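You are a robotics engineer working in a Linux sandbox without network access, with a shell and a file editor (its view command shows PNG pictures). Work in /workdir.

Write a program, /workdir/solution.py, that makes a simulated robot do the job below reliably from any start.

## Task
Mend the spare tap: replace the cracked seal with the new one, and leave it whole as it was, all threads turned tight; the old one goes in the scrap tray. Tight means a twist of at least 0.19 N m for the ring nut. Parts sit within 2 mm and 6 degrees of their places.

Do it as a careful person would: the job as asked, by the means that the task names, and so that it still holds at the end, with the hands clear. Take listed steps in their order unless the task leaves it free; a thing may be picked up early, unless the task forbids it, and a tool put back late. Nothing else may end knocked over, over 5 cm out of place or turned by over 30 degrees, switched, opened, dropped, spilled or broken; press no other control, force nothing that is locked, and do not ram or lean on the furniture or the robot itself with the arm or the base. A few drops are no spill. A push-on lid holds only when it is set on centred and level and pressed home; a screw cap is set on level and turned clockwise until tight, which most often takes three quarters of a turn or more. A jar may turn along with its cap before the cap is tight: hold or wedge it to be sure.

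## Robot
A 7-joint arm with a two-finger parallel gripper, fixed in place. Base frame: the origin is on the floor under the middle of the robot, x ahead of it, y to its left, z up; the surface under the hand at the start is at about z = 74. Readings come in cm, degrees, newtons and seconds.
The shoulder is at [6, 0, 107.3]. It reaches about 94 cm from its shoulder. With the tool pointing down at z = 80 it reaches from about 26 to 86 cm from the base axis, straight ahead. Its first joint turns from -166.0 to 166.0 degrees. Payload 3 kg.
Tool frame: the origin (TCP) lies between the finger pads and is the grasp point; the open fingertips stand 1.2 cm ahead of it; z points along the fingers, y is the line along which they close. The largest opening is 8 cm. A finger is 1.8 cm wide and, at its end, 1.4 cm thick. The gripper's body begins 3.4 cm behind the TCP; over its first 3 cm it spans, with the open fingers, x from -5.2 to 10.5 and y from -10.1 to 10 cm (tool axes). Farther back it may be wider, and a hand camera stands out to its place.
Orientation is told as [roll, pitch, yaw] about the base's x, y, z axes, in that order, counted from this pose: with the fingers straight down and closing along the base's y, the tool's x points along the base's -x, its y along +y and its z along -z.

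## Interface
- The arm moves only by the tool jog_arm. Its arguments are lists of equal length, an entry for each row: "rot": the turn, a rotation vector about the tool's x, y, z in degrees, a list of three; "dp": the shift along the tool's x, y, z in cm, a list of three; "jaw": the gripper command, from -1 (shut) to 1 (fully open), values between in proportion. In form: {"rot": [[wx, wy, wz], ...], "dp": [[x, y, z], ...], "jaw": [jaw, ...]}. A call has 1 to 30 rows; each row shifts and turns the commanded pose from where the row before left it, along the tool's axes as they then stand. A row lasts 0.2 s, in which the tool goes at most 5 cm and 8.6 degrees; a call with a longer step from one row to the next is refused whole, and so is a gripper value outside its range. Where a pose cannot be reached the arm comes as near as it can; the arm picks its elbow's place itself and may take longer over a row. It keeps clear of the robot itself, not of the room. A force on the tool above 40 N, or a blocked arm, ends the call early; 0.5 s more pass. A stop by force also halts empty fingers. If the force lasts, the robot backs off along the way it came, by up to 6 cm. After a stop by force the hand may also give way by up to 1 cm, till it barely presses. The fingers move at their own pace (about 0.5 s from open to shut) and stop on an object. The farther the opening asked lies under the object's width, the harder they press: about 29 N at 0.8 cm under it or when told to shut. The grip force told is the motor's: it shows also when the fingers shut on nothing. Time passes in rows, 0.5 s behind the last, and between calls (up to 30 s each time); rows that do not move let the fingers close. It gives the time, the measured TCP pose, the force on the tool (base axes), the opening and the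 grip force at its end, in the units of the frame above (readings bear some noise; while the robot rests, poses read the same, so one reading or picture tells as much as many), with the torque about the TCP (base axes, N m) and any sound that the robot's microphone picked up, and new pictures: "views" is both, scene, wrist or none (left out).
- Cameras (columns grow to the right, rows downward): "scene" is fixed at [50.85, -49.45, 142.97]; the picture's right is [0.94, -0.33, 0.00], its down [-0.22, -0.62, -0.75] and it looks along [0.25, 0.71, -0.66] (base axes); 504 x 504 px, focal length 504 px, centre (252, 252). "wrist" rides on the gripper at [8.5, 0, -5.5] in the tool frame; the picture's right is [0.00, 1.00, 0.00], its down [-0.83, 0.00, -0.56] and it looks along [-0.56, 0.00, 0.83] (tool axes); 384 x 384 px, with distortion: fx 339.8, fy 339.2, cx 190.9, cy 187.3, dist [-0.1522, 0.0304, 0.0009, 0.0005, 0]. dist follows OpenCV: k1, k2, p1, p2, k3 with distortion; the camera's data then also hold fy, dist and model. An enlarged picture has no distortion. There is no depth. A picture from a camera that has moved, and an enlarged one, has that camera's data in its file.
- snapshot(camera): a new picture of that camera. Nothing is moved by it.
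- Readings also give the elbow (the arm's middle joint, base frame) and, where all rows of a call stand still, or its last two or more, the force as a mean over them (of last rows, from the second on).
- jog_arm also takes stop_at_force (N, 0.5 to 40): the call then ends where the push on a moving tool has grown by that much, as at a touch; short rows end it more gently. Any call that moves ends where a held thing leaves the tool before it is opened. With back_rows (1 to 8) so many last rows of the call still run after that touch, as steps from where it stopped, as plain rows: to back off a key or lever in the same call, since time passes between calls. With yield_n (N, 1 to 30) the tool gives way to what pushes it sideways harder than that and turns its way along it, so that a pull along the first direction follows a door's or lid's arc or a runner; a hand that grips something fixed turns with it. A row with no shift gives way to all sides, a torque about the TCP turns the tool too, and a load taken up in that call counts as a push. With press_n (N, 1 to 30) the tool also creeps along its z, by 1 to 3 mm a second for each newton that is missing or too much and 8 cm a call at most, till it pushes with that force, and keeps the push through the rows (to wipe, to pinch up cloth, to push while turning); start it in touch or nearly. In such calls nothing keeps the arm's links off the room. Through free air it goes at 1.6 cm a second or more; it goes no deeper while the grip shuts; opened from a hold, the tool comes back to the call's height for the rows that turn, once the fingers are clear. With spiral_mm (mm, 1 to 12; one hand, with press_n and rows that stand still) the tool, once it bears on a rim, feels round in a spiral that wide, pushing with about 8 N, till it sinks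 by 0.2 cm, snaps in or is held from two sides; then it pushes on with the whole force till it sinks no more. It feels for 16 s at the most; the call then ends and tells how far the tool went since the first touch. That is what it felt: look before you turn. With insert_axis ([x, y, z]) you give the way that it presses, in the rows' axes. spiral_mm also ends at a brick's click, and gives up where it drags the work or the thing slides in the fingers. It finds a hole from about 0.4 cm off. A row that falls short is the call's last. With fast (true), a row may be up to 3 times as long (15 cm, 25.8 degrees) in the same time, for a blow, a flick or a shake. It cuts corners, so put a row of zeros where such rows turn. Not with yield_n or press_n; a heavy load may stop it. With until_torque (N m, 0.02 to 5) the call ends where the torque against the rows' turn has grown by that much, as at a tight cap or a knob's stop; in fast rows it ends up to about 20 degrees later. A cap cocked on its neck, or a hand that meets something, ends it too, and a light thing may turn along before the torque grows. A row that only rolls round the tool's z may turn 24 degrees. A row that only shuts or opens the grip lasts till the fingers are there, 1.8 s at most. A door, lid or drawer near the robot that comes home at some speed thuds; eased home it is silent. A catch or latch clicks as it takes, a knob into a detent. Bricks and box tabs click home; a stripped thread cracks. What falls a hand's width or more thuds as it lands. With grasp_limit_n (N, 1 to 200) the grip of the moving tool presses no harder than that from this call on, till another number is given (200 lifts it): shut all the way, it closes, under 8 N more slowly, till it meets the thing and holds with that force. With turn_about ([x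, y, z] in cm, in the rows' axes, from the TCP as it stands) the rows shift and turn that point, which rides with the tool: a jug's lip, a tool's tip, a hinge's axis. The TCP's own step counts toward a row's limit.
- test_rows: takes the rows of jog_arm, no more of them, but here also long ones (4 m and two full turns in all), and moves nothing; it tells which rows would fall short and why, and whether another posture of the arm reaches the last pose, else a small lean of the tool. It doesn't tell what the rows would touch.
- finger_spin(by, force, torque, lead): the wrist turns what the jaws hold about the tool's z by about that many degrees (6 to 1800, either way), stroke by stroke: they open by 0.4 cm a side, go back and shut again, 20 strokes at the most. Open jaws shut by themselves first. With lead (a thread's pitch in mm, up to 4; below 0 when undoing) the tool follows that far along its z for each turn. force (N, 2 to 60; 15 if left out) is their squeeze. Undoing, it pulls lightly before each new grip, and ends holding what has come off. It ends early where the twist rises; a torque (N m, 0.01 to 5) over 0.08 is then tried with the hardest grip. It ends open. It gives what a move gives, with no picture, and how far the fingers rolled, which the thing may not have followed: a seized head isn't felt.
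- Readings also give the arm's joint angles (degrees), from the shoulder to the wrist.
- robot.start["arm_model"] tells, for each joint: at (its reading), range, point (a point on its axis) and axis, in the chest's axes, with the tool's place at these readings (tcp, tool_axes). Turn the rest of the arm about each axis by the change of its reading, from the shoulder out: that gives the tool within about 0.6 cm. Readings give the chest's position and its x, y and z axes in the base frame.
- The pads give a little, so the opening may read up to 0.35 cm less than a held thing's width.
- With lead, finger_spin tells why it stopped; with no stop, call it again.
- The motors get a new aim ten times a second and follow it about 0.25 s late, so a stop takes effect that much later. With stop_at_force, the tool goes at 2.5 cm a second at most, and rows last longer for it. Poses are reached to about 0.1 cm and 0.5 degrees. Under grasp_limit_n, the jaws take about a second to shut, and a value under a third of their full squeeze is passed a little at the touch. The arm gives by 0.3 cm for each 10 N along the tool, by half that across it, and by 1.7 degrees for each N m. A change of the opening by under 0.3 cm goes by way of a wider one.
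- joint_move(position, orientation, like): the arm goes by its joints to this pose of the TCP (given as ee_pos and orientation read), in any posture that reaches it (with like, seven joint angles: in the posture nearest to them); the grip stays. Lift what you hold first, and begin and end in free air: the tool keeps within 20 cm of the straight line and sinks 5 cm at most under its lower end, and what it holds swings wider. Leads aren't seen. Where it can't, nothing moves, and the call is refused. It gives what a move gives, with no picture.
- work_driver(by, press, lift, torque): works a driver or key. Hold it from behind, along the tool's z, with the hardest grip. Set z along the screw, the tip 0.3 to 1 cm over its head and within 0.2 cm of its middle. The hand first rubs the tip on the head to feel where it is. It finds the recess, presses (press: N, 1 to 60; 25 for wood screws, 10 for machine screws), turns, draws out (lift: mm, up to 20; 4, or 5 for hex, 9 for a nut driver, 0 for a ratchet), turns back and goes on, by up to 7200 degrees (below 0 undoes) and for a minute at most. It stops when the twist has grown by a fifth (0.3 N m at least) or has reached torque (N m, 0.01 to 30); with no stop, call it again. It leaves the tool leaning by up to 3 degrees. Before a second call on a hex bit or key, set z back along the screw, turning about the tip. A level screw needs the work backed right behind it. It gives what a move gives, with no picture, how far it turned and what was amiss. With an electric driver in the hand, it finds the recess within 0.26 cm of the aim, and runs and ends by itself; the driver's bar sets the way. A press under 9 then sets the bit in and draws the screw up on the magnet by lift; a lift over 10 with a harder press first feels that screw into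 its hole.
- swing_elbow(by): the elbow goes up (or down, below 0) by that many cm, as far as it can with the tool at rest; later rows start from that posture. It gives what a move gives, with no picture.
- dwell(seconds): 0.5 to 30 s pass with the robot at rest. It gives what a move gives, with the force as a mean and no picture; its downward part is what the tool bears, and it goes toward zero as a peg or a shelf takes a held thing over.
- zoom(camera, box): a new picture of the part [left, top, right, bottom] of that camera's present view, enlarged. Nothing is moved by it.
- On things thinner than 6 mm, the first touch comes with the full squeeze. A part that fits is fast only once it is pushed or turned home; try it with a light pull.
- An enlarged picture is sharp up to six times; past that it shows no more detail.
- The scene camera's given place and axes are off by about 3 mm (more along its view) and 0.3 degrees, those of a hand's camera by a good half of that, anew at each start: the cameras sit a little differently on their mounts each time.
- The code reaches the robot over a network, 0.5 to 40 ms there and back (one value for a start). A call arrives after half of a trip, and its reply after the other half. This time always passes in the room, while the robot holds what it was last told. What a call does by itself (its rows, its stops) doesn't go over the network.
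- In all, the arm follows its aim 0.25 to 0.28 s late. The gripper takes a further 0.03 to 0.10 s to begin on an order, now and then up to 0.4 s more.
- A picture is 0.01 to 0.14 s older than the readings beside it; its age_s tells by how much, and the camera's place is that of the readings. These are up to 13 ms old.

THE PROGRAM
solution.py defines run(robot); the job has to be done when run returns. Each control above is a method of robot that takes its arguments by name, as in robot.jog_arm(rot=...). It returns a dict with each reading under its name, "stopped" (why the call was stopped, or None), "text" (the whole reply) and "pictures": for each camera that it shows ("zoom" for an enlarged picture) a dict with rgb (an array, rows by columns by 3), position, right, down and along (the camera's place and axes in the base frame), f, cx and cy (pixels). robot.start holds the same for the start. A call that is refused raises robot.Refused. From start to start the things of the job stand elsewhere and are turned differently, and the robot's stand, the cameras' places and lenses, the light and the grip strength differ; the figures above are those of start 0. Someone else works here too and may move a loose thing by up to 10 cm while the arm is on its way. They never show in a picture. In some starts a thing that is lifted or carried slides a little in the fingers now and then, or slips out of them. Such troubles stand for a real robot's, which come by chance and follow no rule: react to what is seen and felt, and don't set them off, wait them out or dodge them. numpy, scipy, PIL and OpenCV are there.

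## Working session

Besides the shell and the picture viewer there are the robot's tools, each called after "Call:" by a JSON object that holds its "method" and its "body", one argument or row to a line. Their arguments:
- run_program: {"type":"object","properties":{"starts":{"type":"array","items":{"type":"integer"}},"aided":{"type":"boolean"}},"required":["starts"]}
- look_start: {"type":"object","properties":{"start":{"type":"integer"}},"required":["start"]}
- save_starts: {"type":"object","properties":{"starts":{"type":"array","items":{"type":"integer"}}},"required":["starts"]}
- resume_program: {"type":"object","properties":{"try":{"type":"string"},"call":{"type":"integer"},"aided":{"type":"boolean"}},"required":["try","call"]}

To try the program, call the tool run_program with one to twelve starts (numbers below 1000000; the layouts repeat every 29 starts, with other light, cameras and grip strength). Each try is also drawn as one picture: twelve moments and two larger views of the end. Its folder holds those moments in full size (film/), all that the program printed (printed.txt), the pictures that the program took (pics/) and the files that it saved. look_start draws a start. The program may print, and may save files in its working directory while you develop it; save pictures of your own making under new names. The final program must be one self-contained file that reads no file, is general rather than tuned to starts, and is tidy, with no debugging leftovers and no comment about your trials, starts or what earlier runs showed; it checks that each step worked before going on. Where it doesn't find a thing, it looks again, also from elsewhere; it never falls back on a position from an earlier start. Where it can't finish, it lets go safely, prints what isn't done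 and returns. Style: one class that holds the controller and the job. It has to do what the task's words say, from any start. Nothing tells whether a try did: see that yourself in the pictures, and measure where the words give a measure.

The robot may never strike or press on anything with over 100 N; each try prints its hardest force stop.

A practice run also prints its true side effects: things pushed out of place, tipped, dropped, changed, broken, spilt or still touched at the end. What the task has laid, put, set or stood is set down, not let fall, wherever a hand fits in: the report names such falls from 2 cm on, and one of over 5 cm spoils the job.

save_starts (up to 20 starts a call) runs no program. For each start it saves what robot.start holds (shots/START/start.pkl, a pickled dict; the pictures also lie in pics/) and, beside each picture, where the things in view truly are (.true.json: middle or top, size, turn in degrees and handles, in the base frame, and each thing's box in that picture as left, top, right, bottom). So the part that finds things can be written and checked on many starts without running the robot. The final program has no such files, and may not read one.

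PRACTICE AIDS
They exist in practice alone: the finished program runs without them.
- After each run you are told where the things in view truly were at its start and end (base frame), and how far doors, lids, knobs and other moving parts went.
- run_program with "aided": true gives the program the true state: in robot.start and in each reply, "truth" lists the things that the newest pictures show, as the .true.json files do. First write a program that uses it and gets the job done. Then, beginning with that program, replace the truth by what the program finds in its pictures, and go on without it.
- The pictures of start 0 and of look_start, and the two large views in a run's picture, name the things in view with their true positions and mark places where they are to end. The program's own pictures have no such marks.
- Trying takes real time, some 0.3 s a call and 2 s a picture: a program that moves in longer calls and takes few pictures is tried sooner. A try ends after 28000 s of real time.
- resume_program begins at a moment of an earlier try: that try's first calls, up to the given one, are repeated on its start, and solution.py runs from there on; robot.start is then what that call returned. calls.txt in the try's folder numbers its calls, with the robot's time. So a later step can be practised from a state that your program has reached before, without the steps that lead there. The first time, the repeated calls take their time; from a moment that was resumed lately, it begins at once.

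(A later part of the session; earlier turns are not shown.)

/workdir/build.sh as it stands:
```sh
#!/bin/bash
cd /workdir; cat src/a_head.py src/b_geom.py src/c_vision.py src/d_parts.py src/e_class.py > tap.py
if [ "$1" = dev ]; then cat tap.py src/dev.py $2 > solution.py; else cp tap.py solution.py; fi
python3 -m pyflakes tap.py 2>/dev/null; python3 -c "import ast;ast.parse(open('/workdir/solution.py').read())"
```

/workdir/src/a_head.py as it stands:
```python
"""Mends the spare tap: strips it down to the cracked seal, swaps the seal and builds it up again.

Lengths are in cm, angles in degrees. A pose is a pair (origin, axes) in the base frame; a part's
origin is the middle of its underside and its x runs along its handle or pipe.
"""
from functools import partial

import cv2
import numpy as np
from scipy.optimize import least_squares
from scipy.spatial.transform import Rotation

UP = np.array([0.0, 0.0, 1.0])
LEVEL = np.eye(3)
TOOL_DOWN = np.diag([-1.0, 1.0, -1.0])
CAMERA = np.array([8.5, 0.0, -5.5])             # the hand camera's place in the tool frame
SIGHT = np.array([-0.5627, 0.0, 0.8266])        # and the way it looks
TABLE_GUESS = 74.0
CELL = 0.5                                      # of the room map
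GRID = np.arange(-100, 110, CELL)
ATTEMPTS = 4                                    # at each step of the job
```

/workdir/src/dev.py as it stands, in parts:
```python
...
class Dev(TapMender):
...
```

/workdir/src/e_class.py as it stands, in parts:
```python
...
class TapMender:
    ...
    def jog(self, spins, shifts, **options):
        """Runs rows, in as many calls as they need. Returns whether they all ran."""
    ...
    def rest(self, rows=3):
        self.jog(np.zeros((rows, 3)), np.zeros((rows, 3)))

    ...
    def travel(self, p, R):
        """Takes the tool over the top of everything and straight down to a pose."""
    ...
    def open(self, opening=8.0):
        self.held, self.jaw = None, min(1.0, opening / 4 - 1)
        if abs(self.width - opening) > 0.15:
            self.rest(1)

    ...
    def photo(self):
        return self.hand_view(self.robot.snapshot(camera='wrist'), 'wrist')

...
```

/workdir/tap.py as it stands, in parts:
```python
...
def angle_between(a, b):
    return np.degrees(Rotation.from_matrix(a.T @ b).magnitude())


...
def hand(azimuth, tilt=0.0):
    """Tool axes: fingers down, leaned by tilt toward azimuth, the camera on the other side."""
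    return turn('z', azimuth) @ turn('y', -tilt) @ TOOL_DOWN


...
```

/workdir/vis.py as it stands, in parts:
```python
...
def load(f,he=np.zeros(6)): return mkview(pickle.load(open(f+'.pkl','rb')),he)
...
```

Call:
{"method": "run_program", "body": {
  "starts": [3,4,5,6,7,8,9,10],
  "aided": true
}}

```text
start 3: the program ran to its end; ended at 201 s after 146 calls; force stops 0; side effects: none; picture: runs/021_start3/film.png
truly, at the start (base frame, cm): tap body middle [64.4, 17.5, 82.2], turned -24.0 degrees; new seal middle [45.5, -3.1, 74.5], turned 83.0 degrees; tap spout middle [61.9, 11.9, 82.7], turned -24.0 degrees; glide ring middle [64.4, 17.5, 85.0], turned -24.0 degrees; cover ring middle [64.4, 17.5, 87.9], turned -24.0 degrees; tap lever middle [63.3, 15.0, 90.0], turned -24.0 degrees; ring nut middle [64.4, 17.5, 86.4], turned -24.0 degrees; cracked seal middle [64.4, 17.5, 79.0], turned -24.0 degrees; scrap top [67.4, -0.6, 74.4], turned -167.0 degrees; scrap tray middle [67.4, -0.6, 75.2], turned -167.0 degrees; soap bottle middle [55.0, -39.0, 79.4], turned -90.0 degrees
truly, at the end (base frame, cm): tap body middle [64.4, 17.5, 82.2], turned -24.0 degrees; new seal middle [48.5, 23.6, 74.5], turned 83.0 degrees; tap spout middle [61.9, 11.9, 82.7], turned -24.0 degrees; glide ring middle [64.4, 17.5, 85.0], turned -24.0 degrees; cover ring middle [64.4, 17.6, 87.9], turned -24.0 degrees; tap lever middle [63.2, 15.0, 90.0], turned -24.0 degrees; ring nut middle [64.4, 17.5, 86.4], turned -24.0 degrees; cracked seal middle [64.4, 17.5, 79.0], turned -24.0 degrees; scrap top [67.4, -0.6, 74.4], turned -167.0 degrees; scrap tray middle [67.4, -0.6, 75.2], turned -167.0 degrees; leaflet middle [88.5, 15.0, 87.3], turned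 -96.0 degrees

start 4: the program ran to its end; ended at 214 s after 149 calls; force stops 0; side effects: none; picture: runs/021_start4/film.png
truly, at the start (base frame, cm): tap body middle [66.6, 19.5, 82.2], turned -127.0 degrees; new seal middle [55.2, -0.2, 74.5], turned 50.0 degrees; tap spout middle [61.6, 23.2, 82.7], turned -127.0 degrees; glide ring middle [66.5, 19.5, 85.0], turned -127.0 degrees; cover ring middle [66.6, 19.5, 87.9], turned -127.0 degrees; tap lever middle [64.4, 21.1, 90.0], turned -127.0 degrees; ring nut middle [66.6, 19.5, 86.4], turned -127.0 degrees; cracked seal middle [66.6, 19.5, 79.0], turned -127.0 degrees; scrap top [68.8, -6.2, 74.4], turned -59.0 degrees
truly, at the end (base frame, cm): tap body middle [66.6, 19.5, 82.2], turned -127.0 degrees; new seal middle [50.6, 17.4, 74.5], turned 90.0 degrees; tap spout middle [61.6, 23.2, 82.7], turned -127.0 degrees; glide ring middle [66.6, 19.5, 85.0], turned -127.0 degrees; cover ring middle [66.5, 19.5, 87.9], turned -127.0 degrees; tap lever middle [64.4, 21.1, 90.1], turned -126.0 degrees; ring nut middle [66.6, 19.5, 86.4], turned -127.0 degrees; cracked seal middle [66.6, 19.5, 79.0], turned -127.0 degrees; scrap top [68.8, -6.2, 74.4], turned -59.0 degrees; scrap tray middle [68.8, -6.2, 75.2], turned -59.0 degrees; leaflet middle [91.8, 10.5, 87.3], turned -86.0 degrees

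start 5: the program crashed; ended at 211 s after 150 calls; force stops 0; side effects: none; picture: runs/021_start5/film.png
truly, at the start (base frame, cm): tap body middle [68.1, 20.6, 82.2], turned -145.0 degrees; new seal middle [51.6, 1.3, 74.5], turned 147.0 degrees; tap spout middle [64.5, 25.6, 82.7], turned -145.0 degrees; glide ring middle [68.1, 20.6, 85.0], turned -145.0 degrees; cover ring middle [68.1, 20.6, 87.9], turned -145.0 degrees; tap lever middle [66.5, 22.8, 90.0], turned -145.0 degrees; ring nut middle [68.1, 20.6, 86.4], turned -145.0 degrees; cracked seal middle [68.1, 20.6, 79.0], turned -145.0 degrees; scrap top [64.9, -6.2, 74.4], turned -117.0 degrees
truly, at the end (base frame, cm): tap body middle [68.1, 20.6, 82.2], turned -145.0 degrees; new seal middle [51.6, 1.3, 74.5], turned 147.0 degrees; tap spout middle [64.5, 25.6, 82.7], turned -145.0 degrees; glide ring middle [68.1, 20.6, 85.0], turned -145.0 degrees; cover ring middle [68.1, 20.6, 87.9], turned -145.0 degrees; tap lever middle [66.5, 22.8, 90.0], turned -145.0 degrees; ring nut middle [68.1, 20.6, 86.4], turned -145.0 degrees; cracked seal middle [68.1, 20.6, 79.0], turned -145.0 degrees; scrap top [64.9, -6.2, 74.4], turned -117.0 degrees
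lever the lever stands proud of its seat 202.6
Traceback (most recent call last):
  File "solution.py", line 1436, in run
    try: f(n)
         ~^^^
  File "solution.py", line 1394, in g
    try: r = f(s, *a, **k)
             ~^^^^^^^^^^^^
  File "solution.py", line 1265, in put_on
    self.press_home(7)
    ~~~~~~~~~~~~~~~^^^
  File "solution.py", line 1394, in g
    try: r = f(s, *a, **k)
             ~^^^^^^^^^^^^
  File "solution.py", line 1080, in press_home
    raise RuntimeError(f'the {self.held} stands proud of its seat')
RuntimeError: the lever stands proud of its seat

During handling of the above exception, another exception occurred:

Traceback (most recent call last):
  File "solution.py", line 1439, in run
    r=robot.snapshot(camera='scene'); m.read(r); L(n,m.tr(n)); print(m.tr(n)); m.poses.pop(n); m.poses[n]=(np.array([0,0,0.]),LEVEL)
                                      ~~~~~~^^^
  File "solution.py", line 1365, in read
    super().read(reply)
    ~~~~~~~~~~~~^^^^^^^
  File "solution.py", line 439, in read
    self.p = np.array(reply['ee_pos']) + self.offset
                      ~~~~~^^^^^^^^^^
KeyError: 'ee_pos'

start 6: the program crashed; ended at 129 s after 90 calls; force stops 0; side effects: none; picture: runs/021_start6/film.png
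truly, at the start (base frame, cm): tap body middle [76.6, 3.6, 82.2], turned -122.0 degrees; new seal middle [57.7, 11.7, 74.5], turned 100.0 degrees; tap spout middle [71.4, 7.0, 82.7], turned -122.0 degrees; glide ring middle [76.6, 3.7, 85.0], turned -122.0 degrees; cover ring middle [76.6, 3.6, 87.9], turned -122.0 degrees; tap lever middle [74.3, 5.1, 90.0], turned -122.0 degrees; ring nut middle [76.6, 3.6, 86.4], turned -122.0 degrees; cracked seal middle [76.6, 3.6, 79.0], turned -122.0 degrees; scrap top [71.2, -21.3, 74.4], turned -69.0 degrees
truly, at the end (base frame, cm): tap body middle [76.6, 3.6, 82.2], turned -122.0 degrees; new seal middle [57.7, 11.7, 74.5], turned 100.0 degrees; tap spout middle [71.4, 7.0, 82.7], turned -122.0 degrees; glide ring middle [76.6, 3.7, 85.0], turned -122.0 degrees; cover ring middle [75.1, 23.6, 74.7], turned -123.0 degrees; tap lever middle [60.4, -6.9, 75.4], turned -123.0 degrees; ring nut middle [76.6, 3.6, 86.4], turned -122.0 degrees; cracked seal middle [76.6, 3.6, 79.0], turned -122.0 degrees; scrap top [71.2, -21.3, 74.4], turned -69.0 degrees
cover the fingers shut to 0.0 cm instead of on the cover 121.3
Traceback (most recent call last):
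  File "solution.py", line 1436, in run
    try: f(n)
         ~^^^
  File "solution.py", line 1394, in g
    try: r = f(s, *a, **k)
             ~^^^^^^^^^^^^
  File "solution.py", line 1252, in put_on
    self.pick_up(name)
    ~~~~~~~~~~~~^^^^^^
  File "solution.py", line 1002, in pick_up
    self.grasp(name, p, R, (name,))
    ~~~~~~~~~~^^^^^^^^^^^^^^^^^^^^^
  File "solution.py", line 1394, in g
    try: r = f(s, *a, **k)
             ~^^^^^^^^^^^^
  File "solution.py", line 957, in grasp
    self.take_hold(name)
    ~~~~~~~~~~~~~~^^^^^^
  File "solution.py", line 961, in take_hold
    raise RuntimeError(f'the fingers shut to {self.width:.1f} cm instead of on the {name}')
RuntimeError: the fingers shut to 0.0 cm instead of on the cover

During handling of the above exception, another exception occurred:

Traceback (most recent call last):
  File "solution.py", line 1439, in run
    r=robot.snapshot(camera='scene'); m.read(r); L(n,m.tr(n)); print(m.tr(n)); m.poses.pop(n); m.poses[n]=(np.array([0,0,0.]),LEVEL)
                                      ~~~~~~^^^
  File "solution.py", line 1365, in read
    super().read(reply)
    ~~~~~~~~~~~~^^^^^^^
  File "solution.py", line 439, in read
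    self.p = np.array(reply['ee_pos']) + self.offset
                      ~~~~~^^^^^^^^^^
KeyError: 'ee_pos'

start 7: the program ran to its end; ended at 231 s after 159 calls; force stops 0; side effects: none; picture: runs/021_start7/film.png
truly, at the start (base frame, cm): tap body middle [9.0, 69.9, 82.2], turned -100.0 degrees; new seal middle [14.8, 49.7, 74.5], turned 22.0 degrees; tap spout middle [2.9, 71.0, 82.7], turned -100.0 degrees; glide ring middle [8.9, 70.0, 85.0], turned -100.0 degrees; cover ring middle [9.0, 69.9, 87.9], turned -100.0 degrees; tap lever middle [6.3, 70.4, 90.0], turned -100.0 degrees; ring nut middle [9.0, 69.9, 86.4], turned -100.0 degrees; cracked seal middle [9.0, 69.9, 79.0], turned -100.0 degrees; scrap top [28.8, 61.8, 74.4], turned -57.0 degrees
truly, at the end (base frame, cm): tap body middle [9.0, 69.9, 82.2], turned -100.0 degrees; new seal middle [24.9, 45.9, 74.5], turned 22.0 degrees; scrap tray middle [28.8, 61.8, 75.2], turned -57.0 degrees; soap bottle middle [41.7, 36.1, 79.4], turned -45.0 degrees

start 8: the program ran to its end; ended at 239 s after 165 calls; force stops 0; side effects: none; picture: runs/021_start8/film.png
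truly, at the start (base frame, cm): tap body middle [52.7, 45.8, 82.2], turned -101.0 degrees; new seal middle [41.5, 25.6, 74.5], turned 12.0 degrees; tap spout middle [46.7, 47.0, 82.7], turned -101.0 degrees; glide ring middle [52.7, 45.8, 85.0], turned -101.0 degrees; cover ring middle [52.7, 45.8, 87.9], turned -101.0 degrees; tap lever middle [50.0, 46.4, 90.0], turned -101.0 degrees; ring nut middle [52.7, 45.8, 86.4], turned -101.0 degrees; cracked seal middle [52.7, 45.8, 79.0], turned -101.0 degrees; scrap top [56.9, 18.1, 74.4], turned -93.0 degrees; scrap tray middle [56.9, 18.1, 75.2], turned -93.0 degrees
truly, at the end (base frame, cm): tap body middle [52.7, 45.8, 82.2], turned -101.0 degrees; new seal middle [40.7, 57.7, 74.5], turned -28.0 degrees; tap spout middle [46.7, 47.0, 82.7], turned -101.0 degrees; cracked seal middle [52.7, 45.8, 79.0], turned -101.0 degrees; leaflet middle [79.1, 44.1, 87.3], turned -105.0 degrees

start 9: the program ran to its end; ended at 214 s after 151 calls; force stops 0; side effects: none; picture: runs/021_start9/film.png
truly, at the start (base frame, cm): tap body middle [66.9, 21.6, 82.2], turned -72.0 degrees; new seal middle [50.2, 6.6, 74.5], turned -101.0 degrees; tap spout middle [61.0, 19.7, 82.7], turned -72.0 degrees; glide ring middle [66.8, 21.6, 85.0], turned -72.0 degrees; cover ring middle [66.9, 21.6, 87.9], turned -72.0 degrees; tap lever middle [64.2, 20.8, 90.0], turned -72.0 degrees; ring nut middle [66.9, 21.6, 86.4], turned -72.0 degrees; cracked seal middle [66.9, 21.6, 79.0], turned -72.0 degrees; scrap top [66.8, -4.0, 74.4], turned -126.0 degrees
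truly, at the end (base frame, cm): tap body middle [66.9, 21.6, 82.2], turned -72.0 degrees; new seal middle [58.9, 39.5, 74.5], turned -101.0 degrees; tap spout middle [61.0, 19.7, 82.7], turned -72.0 degrees; glide ring middle [66.8, 21.6, 85.0], turned -72.0 degrees; cover ring middle [66.9, 21.6, 87.9], turned -78.0 degrees; tap lever middle [64.2, 20.8, 90.0], turned -72.0 degrees; ring nut middle [66.9, 21.6, 86.4], turned -72.0 degrees; cracked seal middle [66.9, 21.6, 79.0], turned -72.0 degrees; scrap top [66.8, -4.0, 74.4], turned -126.0 degrees; leaflet middle [93.4, 16.6, 87.3], turned -96.0 degrees; scrap tray middle [66.8, -4.0, 75.2], turned -126.0 degrees

start 10: the program crashed; ended at 200 s after 143 calls; force stops 0; side effects: none; picture: runs/021_start10/film.png
truly, at the start (base frame, cm): tap body middle [71.8, 10.5, 82.2], turned -61.0 degrees; new seal middle [55.6, -10.6, 74.5], turned 96.0 degrees; tap spout middle [66.3, 7.5, 82.7], turned -61.0 degrees; glide ring middle [71.7, 10.5, 85.0], turned -61.0 degrees; cover ring middle [71.8, 10.5, 87.9], turned -61.0 degrees; tap lever middle [69.3, 9.2, 90.0], turned -61.0 degrees; ring nut middle [71.8, 10.5, 86.4], turned -61.0 degrees; cracked seal middle [71.8, 10.5, 79.0], turned -61.0 degrees; scrap top [69.6, -13.0, 74.4], turned 15.0 degrees
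truly, at the end (base frame, cm): tap body middle [71.8, 10.5, 82.2], turned -61.0 degrees; new seal middle [61.5, -3.9, 74.5], turned 94.0 degrees; tap spout middle [66.3, 7.5, 82.7], turned -61.0 degrees; glide ring middle [71.7, 10.5, 85.0], turned -61.0 degrees; cover ring middle [71.9, 10.5, 87.9], turned -42.0 degrees; tap lever middle [69.4, 9.1, 90.0], turned -61.0 degrees; ring nut middle [71.8, 10.5, 86.4], turned -61.0 degrees; cracked seal middle [71.8, 10.5, 79.0], turned -61.0 degrees; scrap top [69.6, -13.0, 74.4], turned 15.0 degrees; scrap tray middle [69.6, -13.0, 75.2], turned 15.0 degrees
new seal the fingers shut to 0.0 cm instead of on the new seal 191.7
Traceback (most recent call last):
  File "solution.py", line 1436, in run
    try: f(n)
         ~^^^
  File "solution.py", line 1433, in seal
    def seal(n): m.pick_up(n); m.park()
                 ~~~~~~~~~^^^
  File "solution.py", line 1002, in pick_up
    self.grasp(name, p, R, (name,))
    ~~~~~~~~~~^^^^^^^^^^^^^^^^^^^^^
  File "solution.py", line 1394, in g
    try: r = f(s, *a, **k)
             ~^^^^^^^^^^^^
  File "solution.py", line 957, in grasp
    self.take_hold(name)
    ~~~~~~~~~~~~~~^^^^^^
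  File "solution.py", line 961, in take_hold
    raise RuntimeError(f'the fingers shut to {self.width:.1f} cm instead of on the {name}')
RuntimeError: the fingers shut to 0.0 cm instead of on the new seal

During handling of the above exception, another exception occurred:

Traceback (most recent call last):
  File "solution.py", line 1439, in run
    r=robot.snapshot(camera='scene'); m.read(r); L(n,m.tr(n)); print(m.tr(n)); m.poses.pop(n); m.poses[n]=(np.array([0,0,0.]),LEVEL)
                                      ~~~~~~^^^
  File "solution.py", line 1365, in read
    super().read(reply)
    ~~~~~~~~~~~~^^^^^^^
  File "solution.py", line 439, in read
    self.p = np.array(reply['ee_pos']) + self.offset
                      ~~~~~^^^^^^^^^^
KeyError: 'ee_pos'
```

```bash
cd /workdir; for s in 3 4 5 6 7 8 9 10; do echo "== $s"; grep -E 'calibrate|measure_hold|!!|press_home|FAILED' runs/021_start$s/log.txt | sed -E 's/ offset.*//; s/ -> .*yaw/ yaw/; s/ +/ /g' | cut -c1-130; done; grep -vE ' fit o' runs/021_start6/log.txt | tail -9 | cut -c1-170; grep -vE ' fit o' runs/021_start10/log.txt | tail -6 | cut -c1-170;
```

```text
== 3
 41.7 calibrate mount [ 0.01 -0.15 0.27 -0.1 0.08 -0.12] table 73.95 n 6 rms 0.39
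 72.1 measure_hold lever {} [ 0.16 -0.01 1.56] pitch -0.7 w 3.94 yaw -24.0 tilt 3 [79.4, 82.8] 
 101.1 measure_hold cover {} [-0.01 -0. 1.36] pitch -0.2 w 4.63 yaw -24.0 tilt 0 [80.1, 81.5] 
 123.0 measure_hold cover {} [-0.05 -0.01 1.32] pitch 0.2 w 4.61 yaw -24.0 tilt 0 [92.4, 93.8] 
 134.2 press_home [64.28 17.61 87.23] F [-0.3, 0.6, -0.4] 
 155.0 measure_hold lever {} [-0.01 -0. 1.5 ] pitch -0.1 w 3.92 yaw -24.0 tilt 0 [92.5, 95.3] 
 165.3 press_home [64.34 17.65 88.79] F [-0.5, 1.2, 0.4] 
 192.9 measure_hold new seal {} [-1.03 -0. 1.27] pitch 45.3 w 4.98 yaw 83.0 tilt 0 [79.8, 80.8] 
== 4
 40.5 calibrate mount [ 0.24 -0.1 0.21 -0.03 0.23 -0.11] table 73.94 n 7 rms 0.65
 71.1 measure_hold lever {} [ 0.03 -0.01 1.57] pitch 1.2 w 3.90 yaw -127.0 tilt 4 [79.5, 83.0] 
 101.2 measure_hold cover {} [ 0.02 -0.04 1.37] pitch -0.2 w 4.57 yaw -127.0 tilt 0 [80.0, 81.4] 
 123.4 measure_hold cover {} [-0.02 -0.01 1.35] pitch 0.1 w 4.59 yaw -127.0 tilt 0 [92.4, 93.8] 
 134.0 press_home [66.53 19.5 87.19] F [-0.9, -0.4, 0.4] 
 157.6 measure_hold lever {} [0.34 0.03 1.55] pitch -3.5 w 3.91 yaw -126.0 tilt 0 [92.4, 95.2] 
 177.6 press_home [66.48 19.7 88.81] F [0.1, 0.2, 0.2] 
 205.4 measure_hold new seal {} [-1.02 0.01 1.33] pitch 46.4 w 5.04 yaw 90.0 tilt 0 [80.1, 81.1] 
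== 5
 41.6 calibrate mount [ 0.01 -0.07 -0.06 0.03 -0.09 -0.01] table 74.02 n 7 rms 0.42
 73.6 measure_hold lever {} [-0.08 -0. 1.47] pitch 5.3 w 3.90 yaw -144.0 tilt 3 [79.7, 83.0] 
 103.6 measure_hold cover {} [ 0. -0.01 1.42] pitch -0.2 w 4.61 yaw -144.0 tilt 0 [80.0, 81.4] 
 125.7 measure_hold cover {} [ 0.03 -0.04 1.34] pitch 0.2 w 4.62 yaw -145.0 tilt 0 [92.4, 93.8] 
 136.6 press_home [68.19 20.55 87.3 ] F [0.8, -0.3, 0.2] 
 161.3 measure_hold lever {} [0.39 0. 1.35] pitch 1.4 w 3.93 yaw -144.0 tilt 0 [92.4, 95.2] 
 202.6 !! press_home RuntimeError('the lever stands proud of its seat')
 202.6 !! put_on RuntimeError('the lever stands proud of its seat')
== 6
 40.4 calibrate mount [-0.01 0.21 0.28 -0.05 -0.01 -0.19] table 73.98 n 8 rms 0.49
 69.0 measure_hold lever {} [-0.14 -0.02 1.47] pitch 7.8 w 3.92 yaw -122.0 tilt 4 [79.5, 82.8] 
 97.7 measure_hold cover {} [-0. -0.02 1.37] pitch 0.2 w 4.58 yaw -122.0 tilt 0 [80.0, 81.4] 
 121.3 !! grasp RuntimeError('the fingers shut to 0.0 cm instead of on the cover')
 121.3 !! put_on RuntimeError('the fingers shut to 0.0 cm instead of on the cover')
== 7
 0.0 swing_over FAILED 
 44.4 calibrate mount [ 0.09 -0.17 0.1 0.1 -0.04 -0.24] table 73.97 n 8 rms 0.41
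 76.5 measure_hold lever {} [-0.24 0.02 1.58] pitch 4.4 w 3.93 yaw -100.0 tilt 3 [79.5, 82.9] 
 109.2 measure_hold cover {} [ 0.04 -0.01 1.44] pitch -0.4 w 4.62 yaw -100.0 tilt 0 [80.0, 81.4] 
 137.7 measure_hold cover {} [-0.01 0.01 1.3 ] pitch -0.5 w 4.57 yaw -100.0 tilt 0 [92.6, 94.0] 
 147.8 press_home [ 9.08 69.99 87.26] F [-1.2, 0.5, 0.4] 
 176.8 measure_hold lever {} [ 0.26 -0. 1.48] pitch -2.8 w 3.90 yaw -99.0 tilt 0 [92.3, 95.2] 
 192.9 press_home [ 8.96 69.94 88.81] F [-1.1, 0.7, 0.4] 
 222.3 measure_hold new seal {} [-0.93 0.04 1.32] pitch 45.2 w 5.02 yaw 22.0 tilt 0 [80.2, 81.2] 
== 8
 46.1 calibrate mount [-0.16 -0.06 -0.54 -0.11 -0.06 -0.06] table 73.96 n 8 rms 0.68
 79.5 measure_hold lever {} [ 0.1 -0.04 1.47] pitch 5.1 w 3.91 yaw -141.0 tilt 3 [79.7, 83.0] 
 110.6 measure_hold cover {} [ 0.01 -0.01 1.36] pitch -0.3 w 4.58 yaw -101.0 tilt 0 [80.0, 81.4] 
 132.9 measure_hold cover {} [-0.03 -0.02 1.38] pitch 0.1 w 4.64 yaw -102.0 tilt 0 [92.5, 93.9] 
 148.5 press_home [52.62 45.74 87.21] F [0.1, 0.2, 0.4] 
 174.5 measure_hold lever {} [ 0.38 -0.04 1.51] pitch -3.2 w 3.93 yaw -101.0 tilt 0 [92.4, 95.2] 
 196.4 press_home [52.41 45.83 88.87] F [0.7, -0.2, 0.4] 
 230.4 measure_hold new seal {} [-1.04 0. 1.32] pitch 46.0 w 5.00 yaw -28.0 tilt 0 [80.1, 81.1] 
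== 9
 40.6 calibrate mount [ 0.04 -0.08 -0.19 -0.21 0.12 -0.15] table 73.96 n 7 rms 0.42
 71.9 measure_hold lever {} [0.01 0.01 1.43] pitch 6.8 w 3.95 yaw -72.0 tilt 3 [79.6, 82.9] 
 100.6 measure_hold cover {} [ 0.02 -0. 1.38] pitch -0.4 w 4.61 yaw -78.0 tilt 0 [79.9, 81.3] 
 128.1 measure_hold cover {} [0.01 0.03 1.37] pitch -0.4 w 4.57 yaw -78.0 tilt 0 [92.5, 93.9] 
 137.6 press_home [66.86 21.46 87.25] F [0.4, -0.1, 0.0] 
 161.1 measure_hold lever {} [0.2 0.01 1.48] pitch 0.5 w 3.93 yaw -72.0 tilt 0 [92.4, 95.2] 
 167.6 measure_hold lever {} [0.13 0.06 1.57] pitch -0.9 w 3.93 yaw -72.0 tilt 0 [90.6, 93.5] 
 176.2 press_home [66.72 21.59 88.82] F [0.5, 0.2, 0.4] 
 205.2 measure_hold new seal {} [-0.97 -0.01 1.32] pitch 46.5 w 5.05 yaw -101.0 tilt 0 [80.1, 81.1] 
== 10
 41.6 calibrate mount [ 0.11 -0.05 0.23 0.02 -0.11 0.02] table 73.98 n 7 rms 0.38
 72.0 measure_hold lever {} [-0.41 0.03 1.58] pitch 5.6 w 3.91 yaw -61.0 tilt 3 [79.6, 82.9] 
 102.8 measure_hold cover {} [0.08 0.02 1.34] pitch -0.2 w 4.61 yaw -41.0 tilt 0 [79.9, 81.3] 
 125.6 measure_hold cover {} [-0.05 -0. 1.36] pitch -0.1 w 4.59 yaw -42.0 tilt 0 [92.5, 93.9] 
 135.7 press_home [71.77 10.54 87.2 ] F [0.9, -0.7, -0.4] 
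 159.3 measure_hold lever {} [ 0.15 -0. 1.51] pitch -0.3 w 3.93 yaw -62.0 tilt 0 [92.4, 95.2] 
 169.6 press_home [71.64 10.45 88.91] F [1.2, -0.2, 0.1] 
 191.7 !! grasp RuntimeError('the fingers shut to 0.0 cm instead of on the new seal')
  97.7   measure_hold cover {} [-0.   -0.02  1.37] pitch 0.2 w 4.58 -> [68.58 25.6  80.01] TRUE [68.6, 25.5, 80.7] yaw -122.0 tilt 0 [80.0, 81.4] 
 102.9   STOP [68.6  25.7  75.35] [-0.2, -0.5, -0.4] [0.0, 0.03, 0.0] 4.58 stopped in row 7: the force on the tool changed by as much as was aske
 106.2   release cover [68.61 25.69 73.98] 
 106.2   confirm cover True [68.55 25.75 73.98] az 48.1 TRUE [68.6, 25.7, 74.7] yaw -122.0 tilt 0 [74.0, 75.4] 
 106.2  take_off cover ===== 
 112.0   confirm cover True [68.56 25.75 73.98] az 48.1 TRUE [68.6, 25.7, 74.7] yaw -122.0 tilt 0 [74.0, 75.4] 
 118.2    settle [-0.12, 0.01, -0.06] [[0.13, -0.01, -0.06], [-0.06, -0.04, 0.05], [0.03, 0.06, -0.0], [-0.05, -0.05, -0.09]]
 121.3    !! grasp RuntimeError('the fingers shut to 0.0 cm instead of on the cover')
 121.3   !! put_on RuntimeError('the fingers shut to 0.0 cm instead of on the cover')
 173.5    inspect_tap [71.67 10.51 73.98] az -151.5 TRUE [71.8, 10.5, 82.2] yaw -61.0 tilt 0 [74.0, 90.4] 
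 173.5   seen_on_tap lever True [71.62 10.44 88.78] az -151.5 dz 0.00 TRUE [69.4, 9.1, 90.0] yaw -61.0 tilt 4 [88.3, 91.7] 
 173.5  put_on lever ===== 
 183.4  confirm new seal True [ 55.55 -10.55  73.98] az 0.0 TRUE [55.6, -10.6, 74.5] yaw 96.0 tilt 0 [74.0, 75.0] 
 187.0   settle [0.06, -0.11, -0.05] [[0.01, 0.05, -0.0]]
 191.7   !! grasp RuntimeError('the fingers shut to 0.0 cm instead of on the new seal')
```

```bash
cd /workdir && grep -vE ' fit o' runs/021_start5/log.txt | tail -32 | cut -c1-170; grep -h settle runs/021_start[347]/log.txt | cut -c8-150 | head -24
```

```text
 132.1    settle [0.09, 0.06, 0.2] [[-0.06, 0.08, 0.03], [0.02, -0.06, -0.02], [0.02, -0.08, 0.03], [-0.07, 0.08, 0.02]]
 133.7   lower_onto_tap [68.16 20.54 87.53] F [2.2, -1.4, -0.2] q [17, 31, 1, 103, -1, 46, -45] 
 135.4    STOP [68.15 20.59 88.64] [0.1, -1.1, -0.5] [0.0, -0.02, 0.01] 4.62 stopped in row 6: the force on the tool changed by as much as was aske
 136.6    give_way False [68.17 20.6  88.64] F [-0.33, -0.55, 0.13] 
 136.6   press_home [68.19 20.55 87.3 ] F [0.8, -0.3, 0.2] 
 139.5   release cover [68.19 20.55 87.3 ] 
 140.6    inspect_tap [68.2  20.51 74.02] az 125.8 TRUE [68.1, 20.6, 82.2] yaw -145.0 tilt 0 [74.0, 90.4] 
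 140.6   seen_on_tap cover True [68.16 20.55 87.31] az 125.8 dz 0.09 TRUE [68.1, 20.6, 87.9] yaw -145.0 tilt 0 [87.2, 88.6] 
 140.6  put_on cover ===== 
 149.2   confirm lever True [58.21 42.37 74.02] az 125.8 TRUE [56.5, 44.7, 75.4] yaw -143.0 tilt 0 [74.0, 76.8] 
 153.4    settle [-0.08, -0.06, 0.02] [[0.0, 0.01, 0.02]]
 154.8   grasp lever err [-0.01 -0.02  0.  ] F [0.9, -0.3, 0.1] [0.01 0.   1.6 ] pitch -0.1 w 3.93 q [47, 48, -9, 95, 10, 38, 87] clear 3.6 
 161.3    measure_hold lever {} [0.39 0.   1.35] pitch 1.4 w 3.93 -> [67.97 20.82 92.68] TRUE [66.5, 22.8, 93.8] yaw -144.0 tilt 0 [92.4, 95.2] 
 162.9    settle [-0.25, 0.33, 1.47] [[0.02, 0.03, 0.04]]
 166.9    settle [-0.02, -0.08, 0.17] [[0.08, -0.01, 0.13], [-0.11, 0.17, -0.03], [-0.1, 0.14, -0.01], [-0.05, 0.08, 0.05]]
 168.3    STOP [68.49 20.12 91.86] [-1.7, 2.1, 2.5] [0.06, 0.05, 0.05] 3.93 stopped in row 4: the force on the tool changed by as much as was aske
 173.5    give_way True [68.43 20.02 91.88] F [-0.61, 0.69, 0.0] 
 174.9    STOP [68.44 20.18 91.78] [-1.4, 1.2, 1.5] [0.02, 0.03, 0.02] 3.93 stopped in row 4: the force on the tool changed by as much as was aske
 178.8    give_way True [68.41 20.13 91.79] F [-0.38, 0.65, 0.02] 
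 180.9    STOP [68.33 20.35 90.71] [-0.6, 2.0, -2.1] [-0.04, -0.07, -0.06] 3.93 stopped in row 7: the force on the tool changed by as much as was aske
 187.5    give_way True [68.31 20.33 90.72] F [-0.11, 0.51, 0.05] 
 188.5   lower_onto_tap [68.07 20.69 89.36] F [-0.8, 0.3, 2.6] q [31, 30, -14, 102, 11, 49, 66] 
 190.3    STOP [68.34 20.39 90.48] [0.6, -0.4, -0.3] [-0.13, -0.09, -0.02] 3.93 stopped in row 7: the force on the tool changed by as much as was aske
 191.5    give_way False [68.34 20.4  90.48] F [-0.03, 0.44, 0.1] 
 193.1    STOP [68.33 20.4  90.46] [-0.7, 0.7, 0.6] [-0.1, -0.07, -0.02] 3.93 stopped in row 5: the force on the tool changed by as much as was aske
 194.3    give_way False [68.33 20.41 90.46] F [-0.47, 0.56, -0.05] 
 196.1    STOP [68.32 20.41 90.4 ] [-0.1, 0.9, 0.8] [-0.09, -0.09, 0.0] 3.93 stopped in row 6: the force on the tool changed by as much as was aske
 199.9    give_way True [68.32 20.41 90.4 ] F [-0.24, 0.81, 0.11] 
 201.5    STOP [68.32 20.42 90.4 ] [0.0, 0.0, 0.7] [-0.07, -0.03, 0.0] 3.93 stopped in row 5: the force on the tool changed by as much as was aske
 202.6    give_way False [68.32 20.42 90.4 ] F [-0.24, 0.28, 0.24] 
 202.6    !! press_home RuntimeError('the lever stands proud of its seat')
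 202.6   !! put_on RuntimeError('the lever stands proud of its seat')
   settle [0.1, 0.05, -0.29] [[-0.07, 0.02, 0.03], [-0.05, 0.01, 0.03]]
   settle [-0.15, 0.05, 0.08] [[0.03, -0.07, -0.04], [0.06, 0.03, -0.01], [-0.06, 0.0, -0.01]]
   settle [0.04, -0.04, -0.13] [[0.01, -0.04, -0.01]]
   settle [-0.12, 0.13, 1.21] [[0.16, -0.14, 0.09], [-0.05, 0.01, -0.02]]
   settle [0.05, -0.07, 0.16] [[-0.01, 0.08, 0.04], [-0.07, 0.01, 0.02], [0.01, -0.02, 0.0], [0.02, -0.02, -0.02]]
   settle [0.16, 0.03, 0.14] [[-0.03, 0.02, -0.04]]
   settle [0.05, 0.09, 1.33] [[0.01, -0.02, 0.07]]
   settle [0.02, 0.01, 0.1] [[-0.04, -0.11, -0.03], [0.03, 0.08, 0.01], [-0.02, -0.01, -0.02], [0.03, 0.04, 0.0]]
  settle [-0.02, 0.01, -0.09] [[-0.02, -0.0, 0.01]]
   settle [-0.06, -0.01, -0.14] [[0.0, -0.06, 0.05], [-0.01, -0.05, 0.03]]
   settle [-0.0, -0.07, 0.08] [[0.05, -0.01, -0.06]]
   settle [0.06, 0.07, 0.09] [[-0.03, -0.03, -0.03]]
   settle [0.01, 0.03, 1.19] [[-0.04, -0.04, -0.03]]
   settle [0.09, 0.04, 0.2] [[-0.03, -0.05, -0.01], [0.04, 0.08, -0.02], [-0.0, -0.0, 0.0], [-0.02, -0.02, -0.01]]
   settle [-0.17, 0.13, 1.29] [[0.01, 0.0, -0.07]]
   settle [-0.02, 0.02, 0.19] [[-0.03, 0.03, 0.04], [0.09, 0.01, 0.02], [-0.05, -0.05, 0.01], [0.02, 0.03, -0.06]]
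   settle [0.05, -0.09, -0.13] [[0.03, 0.01, -0.01]]
   settle [0.11, -0.03, 0.08] [[-0.0, -0.1, -0.05], [0.11, 0.08, 0.09], [-0.05, -0.06, -0.08], [-0.02, 0.05, 0.03]]
   settle [-0.2, -0.16, 0.0] [[0.03, -0.01, -0.12]]
   settle [0.14, 0.1, -0.06] [[0.05, 0.07, 0.04], [-0.01, -0.05, -0.04]]
   settle [0.14, 0.0, 1.39] [[-0.03, 0.06, -0.02]]
   settle [0.01, 0.06, 0.22] [[0.02, 0.07, 0.01], [0.02, -0.13, -0.01], [-0.02, -0.01, -0.03]]
   settle [0.08, -0.07, 0.15] [[0.08, 0.03, -0.06], [-0.07, -0.04, 0.04], [-0.1, 0.06, 0.05], [0.04, 0.03, -0.06]]
   settle [-0.18, 0.03, 1.19] [[-0.07, 0.03, 0.01]]
```

```bash
cd /workdir && python3 - <<'E'
import pickle,glob,numpy as np
d=pickle.load(open(glob.glob('runs/020_start1/st11*')[0],'rb'));o=np.array(d['offsets']);print(o.std(0),len(o));print(d['reply']['text'][:900])
E
cat > tmp/x.py <<'E'
def run(robot):
    m=Dev(robot); m.photo(); rng=np.random.default_rng(0)
    m.travel(np.array([62,10,100.]),hand(40)); m.rest(8)
    cp,cR=m.p.copy(),m.R.copy()
    def go(d,n,rest=0,**k):
        nonlocal cp
        d=np.array(d,float); cp=cp+d
        m.jog(np.zeros((n+rest,3)),np.r_[np.tile(d@cR/n,(n,1)),np.zeros((rest,3))],**k)
        o=[(m.p-cp).round(2).tolist()]
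        for _ in range(2): m.rest(1); o.append((m.p-cp).round(2).tolist())
        print(d,n,rest,k,o,'%.2f'%angle_between(m.R,cR))
    for d,n in (((0,0,-6),3),((0,0,-1.5),2),((.1,0,0),1),((.05,0,0),1),((-.1,0,0),1),((0,.1,0),1),((0,-.05,0),1),((0,0,.1),1),((0,0,-.1),1),((0,0,0),1),((8,5,0),4),((-8,-5,0),10),((0,0,3),6)): go(d,n)
    go((0,0,-2),10,stop_at_force=8);go((0,0,-1),5,stop_at_force=8);go((0,0,3),3,2)
E
./build.sh dev tmp/x.py
```

```text
[0.01450746 0.0159488  0.01742869] 64
time_s: 649.4
ee_pos: [65.98, 26.91, 97.06]
orientation: [0.0, -0.1, 68.9]
contact_force: [0.6, -0.2, -0.3]
mean force: [-0.06, 0.11, -0.18]
torque: [0.0, 0.0, -0.01]
width: 6.53
grasp_force: 0.1
joint angles: [23.3, 24.4, 0.9, 100.0, -0.3, 55.5, -44.6]
elbow: [24.9, 8.39, 133.01]
joints allow a turn about the tool's z of: [190.0, -190.0]
chest position: [0.0, 0.03, 107.28]
chest axes: [[1.0, 0.0, 0.0], [0.0, 1.0, 0.0], [0.0, 0.0, 1.0]]
```

Call:
{"method": "run_program", "body": {
  "starts": [5],
  "aided": true
}}

```text
start 5: the program ran to its end; ended at 50 s after 52 calls; force stops 0; side effects: none; picture: runs/022_start5/film.png
truly, at the start (base frame, cm): tap body middle [68.1, 20.6, 82.2], turned -145.0 degrees; new seal middle [51.6, 1.3, 74.5], turned 147.0 degrees; tap spout middle [64.5, 25.6, 82.7], turned -145.0 degrees; glide ring middle [68.1, 20.6, 85.0], turned -145.0 degrees; cover ring middle [68.1, 20.6, 87.9], turned -145.0 degrees; tap lever middle [66.5, 22.8, 90.0], turned -145.0 degrees; ring nut middle [68.1, 20.6, 86.4], turned -145.0 degrees; cracked seal middle [68.1, 20.6, 79.0], turned -145.0 degrees; scrap top [64.9, -6.2, 74.4], turned -117.0 degrees
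truly, at the end (base frame, cm): tap body middle [68.1, 20.6, 82.2], turned -145.0 degrees; new seal middle [51.6, 1.3, 74.5], turned 147.0 degrees; tap spout middle [64.5, 25.6, 82.7], turned -145.0 degrees; glide ring middle [68.1, 20.6, 85.0], turned -145.0 degrees; cover ring middle [68.1, 20.6, 87.9], turned -145.0 degrees; tap lever middle [66.5, 22.8, 90.0], turned -145.0 degrees; ring nut middle [68.1, 20.6, 86.4], turned -145.0 degrees; cracked seal middle [68.1, 20.6, 79.0], turned -145.0 degrees; scrap top [64.9, -6.2, 74.4], turned -117.0 degrees; scrap tray middle [64.9, -6.2, 75.2], turned -117.0 degrees; leaflet middle [97.3, 17.5, 87.3], turned -83.0 degrees; soap bottle middle [60.0, -29.0, 79.4], turned -90.0 degrees
[ 0.  0. -6.] 3 0 {} [[0.03, 0.01, 0.08], [0.02, 0.03, 0.08], [0.02, 0.03, 0.08]] 0.61
[ 0.   0.  -1.5] 2 0 {} [[0.04, 0.0, 0.01], [0.03, 0.0, 0.02], [0.03, 0.0, 0.03]] 0.61
[0.1 0.  0. ] 1 0 {} [[0.02, -0.02, 0.06], [0.02, -0.02, 0.06], [0.02, -0.02, 0.06]] 0.61
[0.05 0.   0.  ] 1 0 {} [[-0.03, -0.02, 0.06], [-0.03, -0.02, 0.06], [-0.03, -0.02, 0.06]] 0.61
[-0.1  0.   0. ] 1 0 {} [[0.06, -0.02, 0.06], [-0.02, 0.01, 0.03], [-0.02, 0.0, 0.02]] 0.61
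[0.  0.1 0. ] 1 0 {} [[-0.02, -0.1, 0.02], [-0.02, -0.1, 0.02], [-0.02, -0.09, 0.02]] 0.61
[ 0.   -0.05  0.  ] 1 0 {} [[-0.02, -0.04, 0.02], [-0.02, -0.04, 0.02], [-0.02, -0.04, 0.02]] 0.61
[0.  0.  0.1] 1 0 {} [[-0.01, -0.02, 0.05], [-0.01, -0.02, 0.04], [-0.01, -0.02, 0.04]] 0.61
[ 0.   0.  -0.1] 1 0 {} [[-0.03, -0.04, 0.03], [-0.03, -0.04, 0.04], [-0.03, -0.04, 0.04]] 0.61
[0. 0. 0.] 1 0 {} [[-0.03, -0.04, 0.03], [-0.03, -0.04, 0.03], [-0.03, -0.04, 0.03]] 0.61
[8. 5. 0.] 4 0 {} [[-0.03, -0.2, 0.21], [-0.01, -0.2, 0.2], [-0.01, -0.2, 0.2]] 0.95
[-8. -5.  0.] 10 0 {} [[0.04, -0.06, 0.0], [0.04, -0.05, -0.01], [0.04, -0.05, -0.01]] 0.61
[0. 0. 3.] 6 0 {} [[0.02, -0.06, -0.02], [0.02, -0.06, -0.02], [0.02, -0.06, -0.02]] 0.61
[ 0.  0. -2.] 10 0 {'stop_at_force': 8} [[0.05, -0.03, 0.03], [0.05, -0.03, 0.03], [0.05, -0.03, 0.04]] 0.61
[ 0.  0. -1.] 5 0 {'stop_at_force': 8} [[0.06, -0.03, 0.03], [0.05, -0.03, 0.03], [0.05, -0.03, 0.03]] 0.61
[0. 0. 3.] 3 2 {} [[0.09, -0.09, 0.0], [0.09, -0.09, -0.02], [0.09, -0.09, -0.01]] 0.61
```

```bash
cd /workdir && ls && wc -l src/*.py && cat build.sh
```

```text
base.py
build.sh
dims.py
ed.py
kin.py
lay.py
m.py
mk.sh
mont.py
pics
runs
shots
solution.py
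src
start0
t1.py
t10.py
t11.py
t12.py
t13.py
t14.py
t15.py
t16.py
t17.py
t18.py
t19.py
t2.py
t20.py
t3.py
t4.py
t5.py
t6.py
t7.py
t8.py
t9.py
tap.py
tmp
vis.py
    4 src/a0.py
   23 src/a_head.py
   68 src/b_geom.py
  149 src/c_vision.py
  127 src/d_parts.py
  114 src/dev.py
  947 src/e_class.py
 1432 total
#!/bin/bash
cd /workdir; cat src/a_head.py src/b_geom.py src/c_vision.py src/d_parts.py src/e_class.py > tap.py
if [ "$1" = dev ]; then cat tap.py src/dev.py $2 > solution.py; else cp tap.py solution.py; fi
python3 -m pyflakes tap.py 2>/dev/null; python3 -c "import ast;ast.parse(open('/workdir/solution.py').read())"
```

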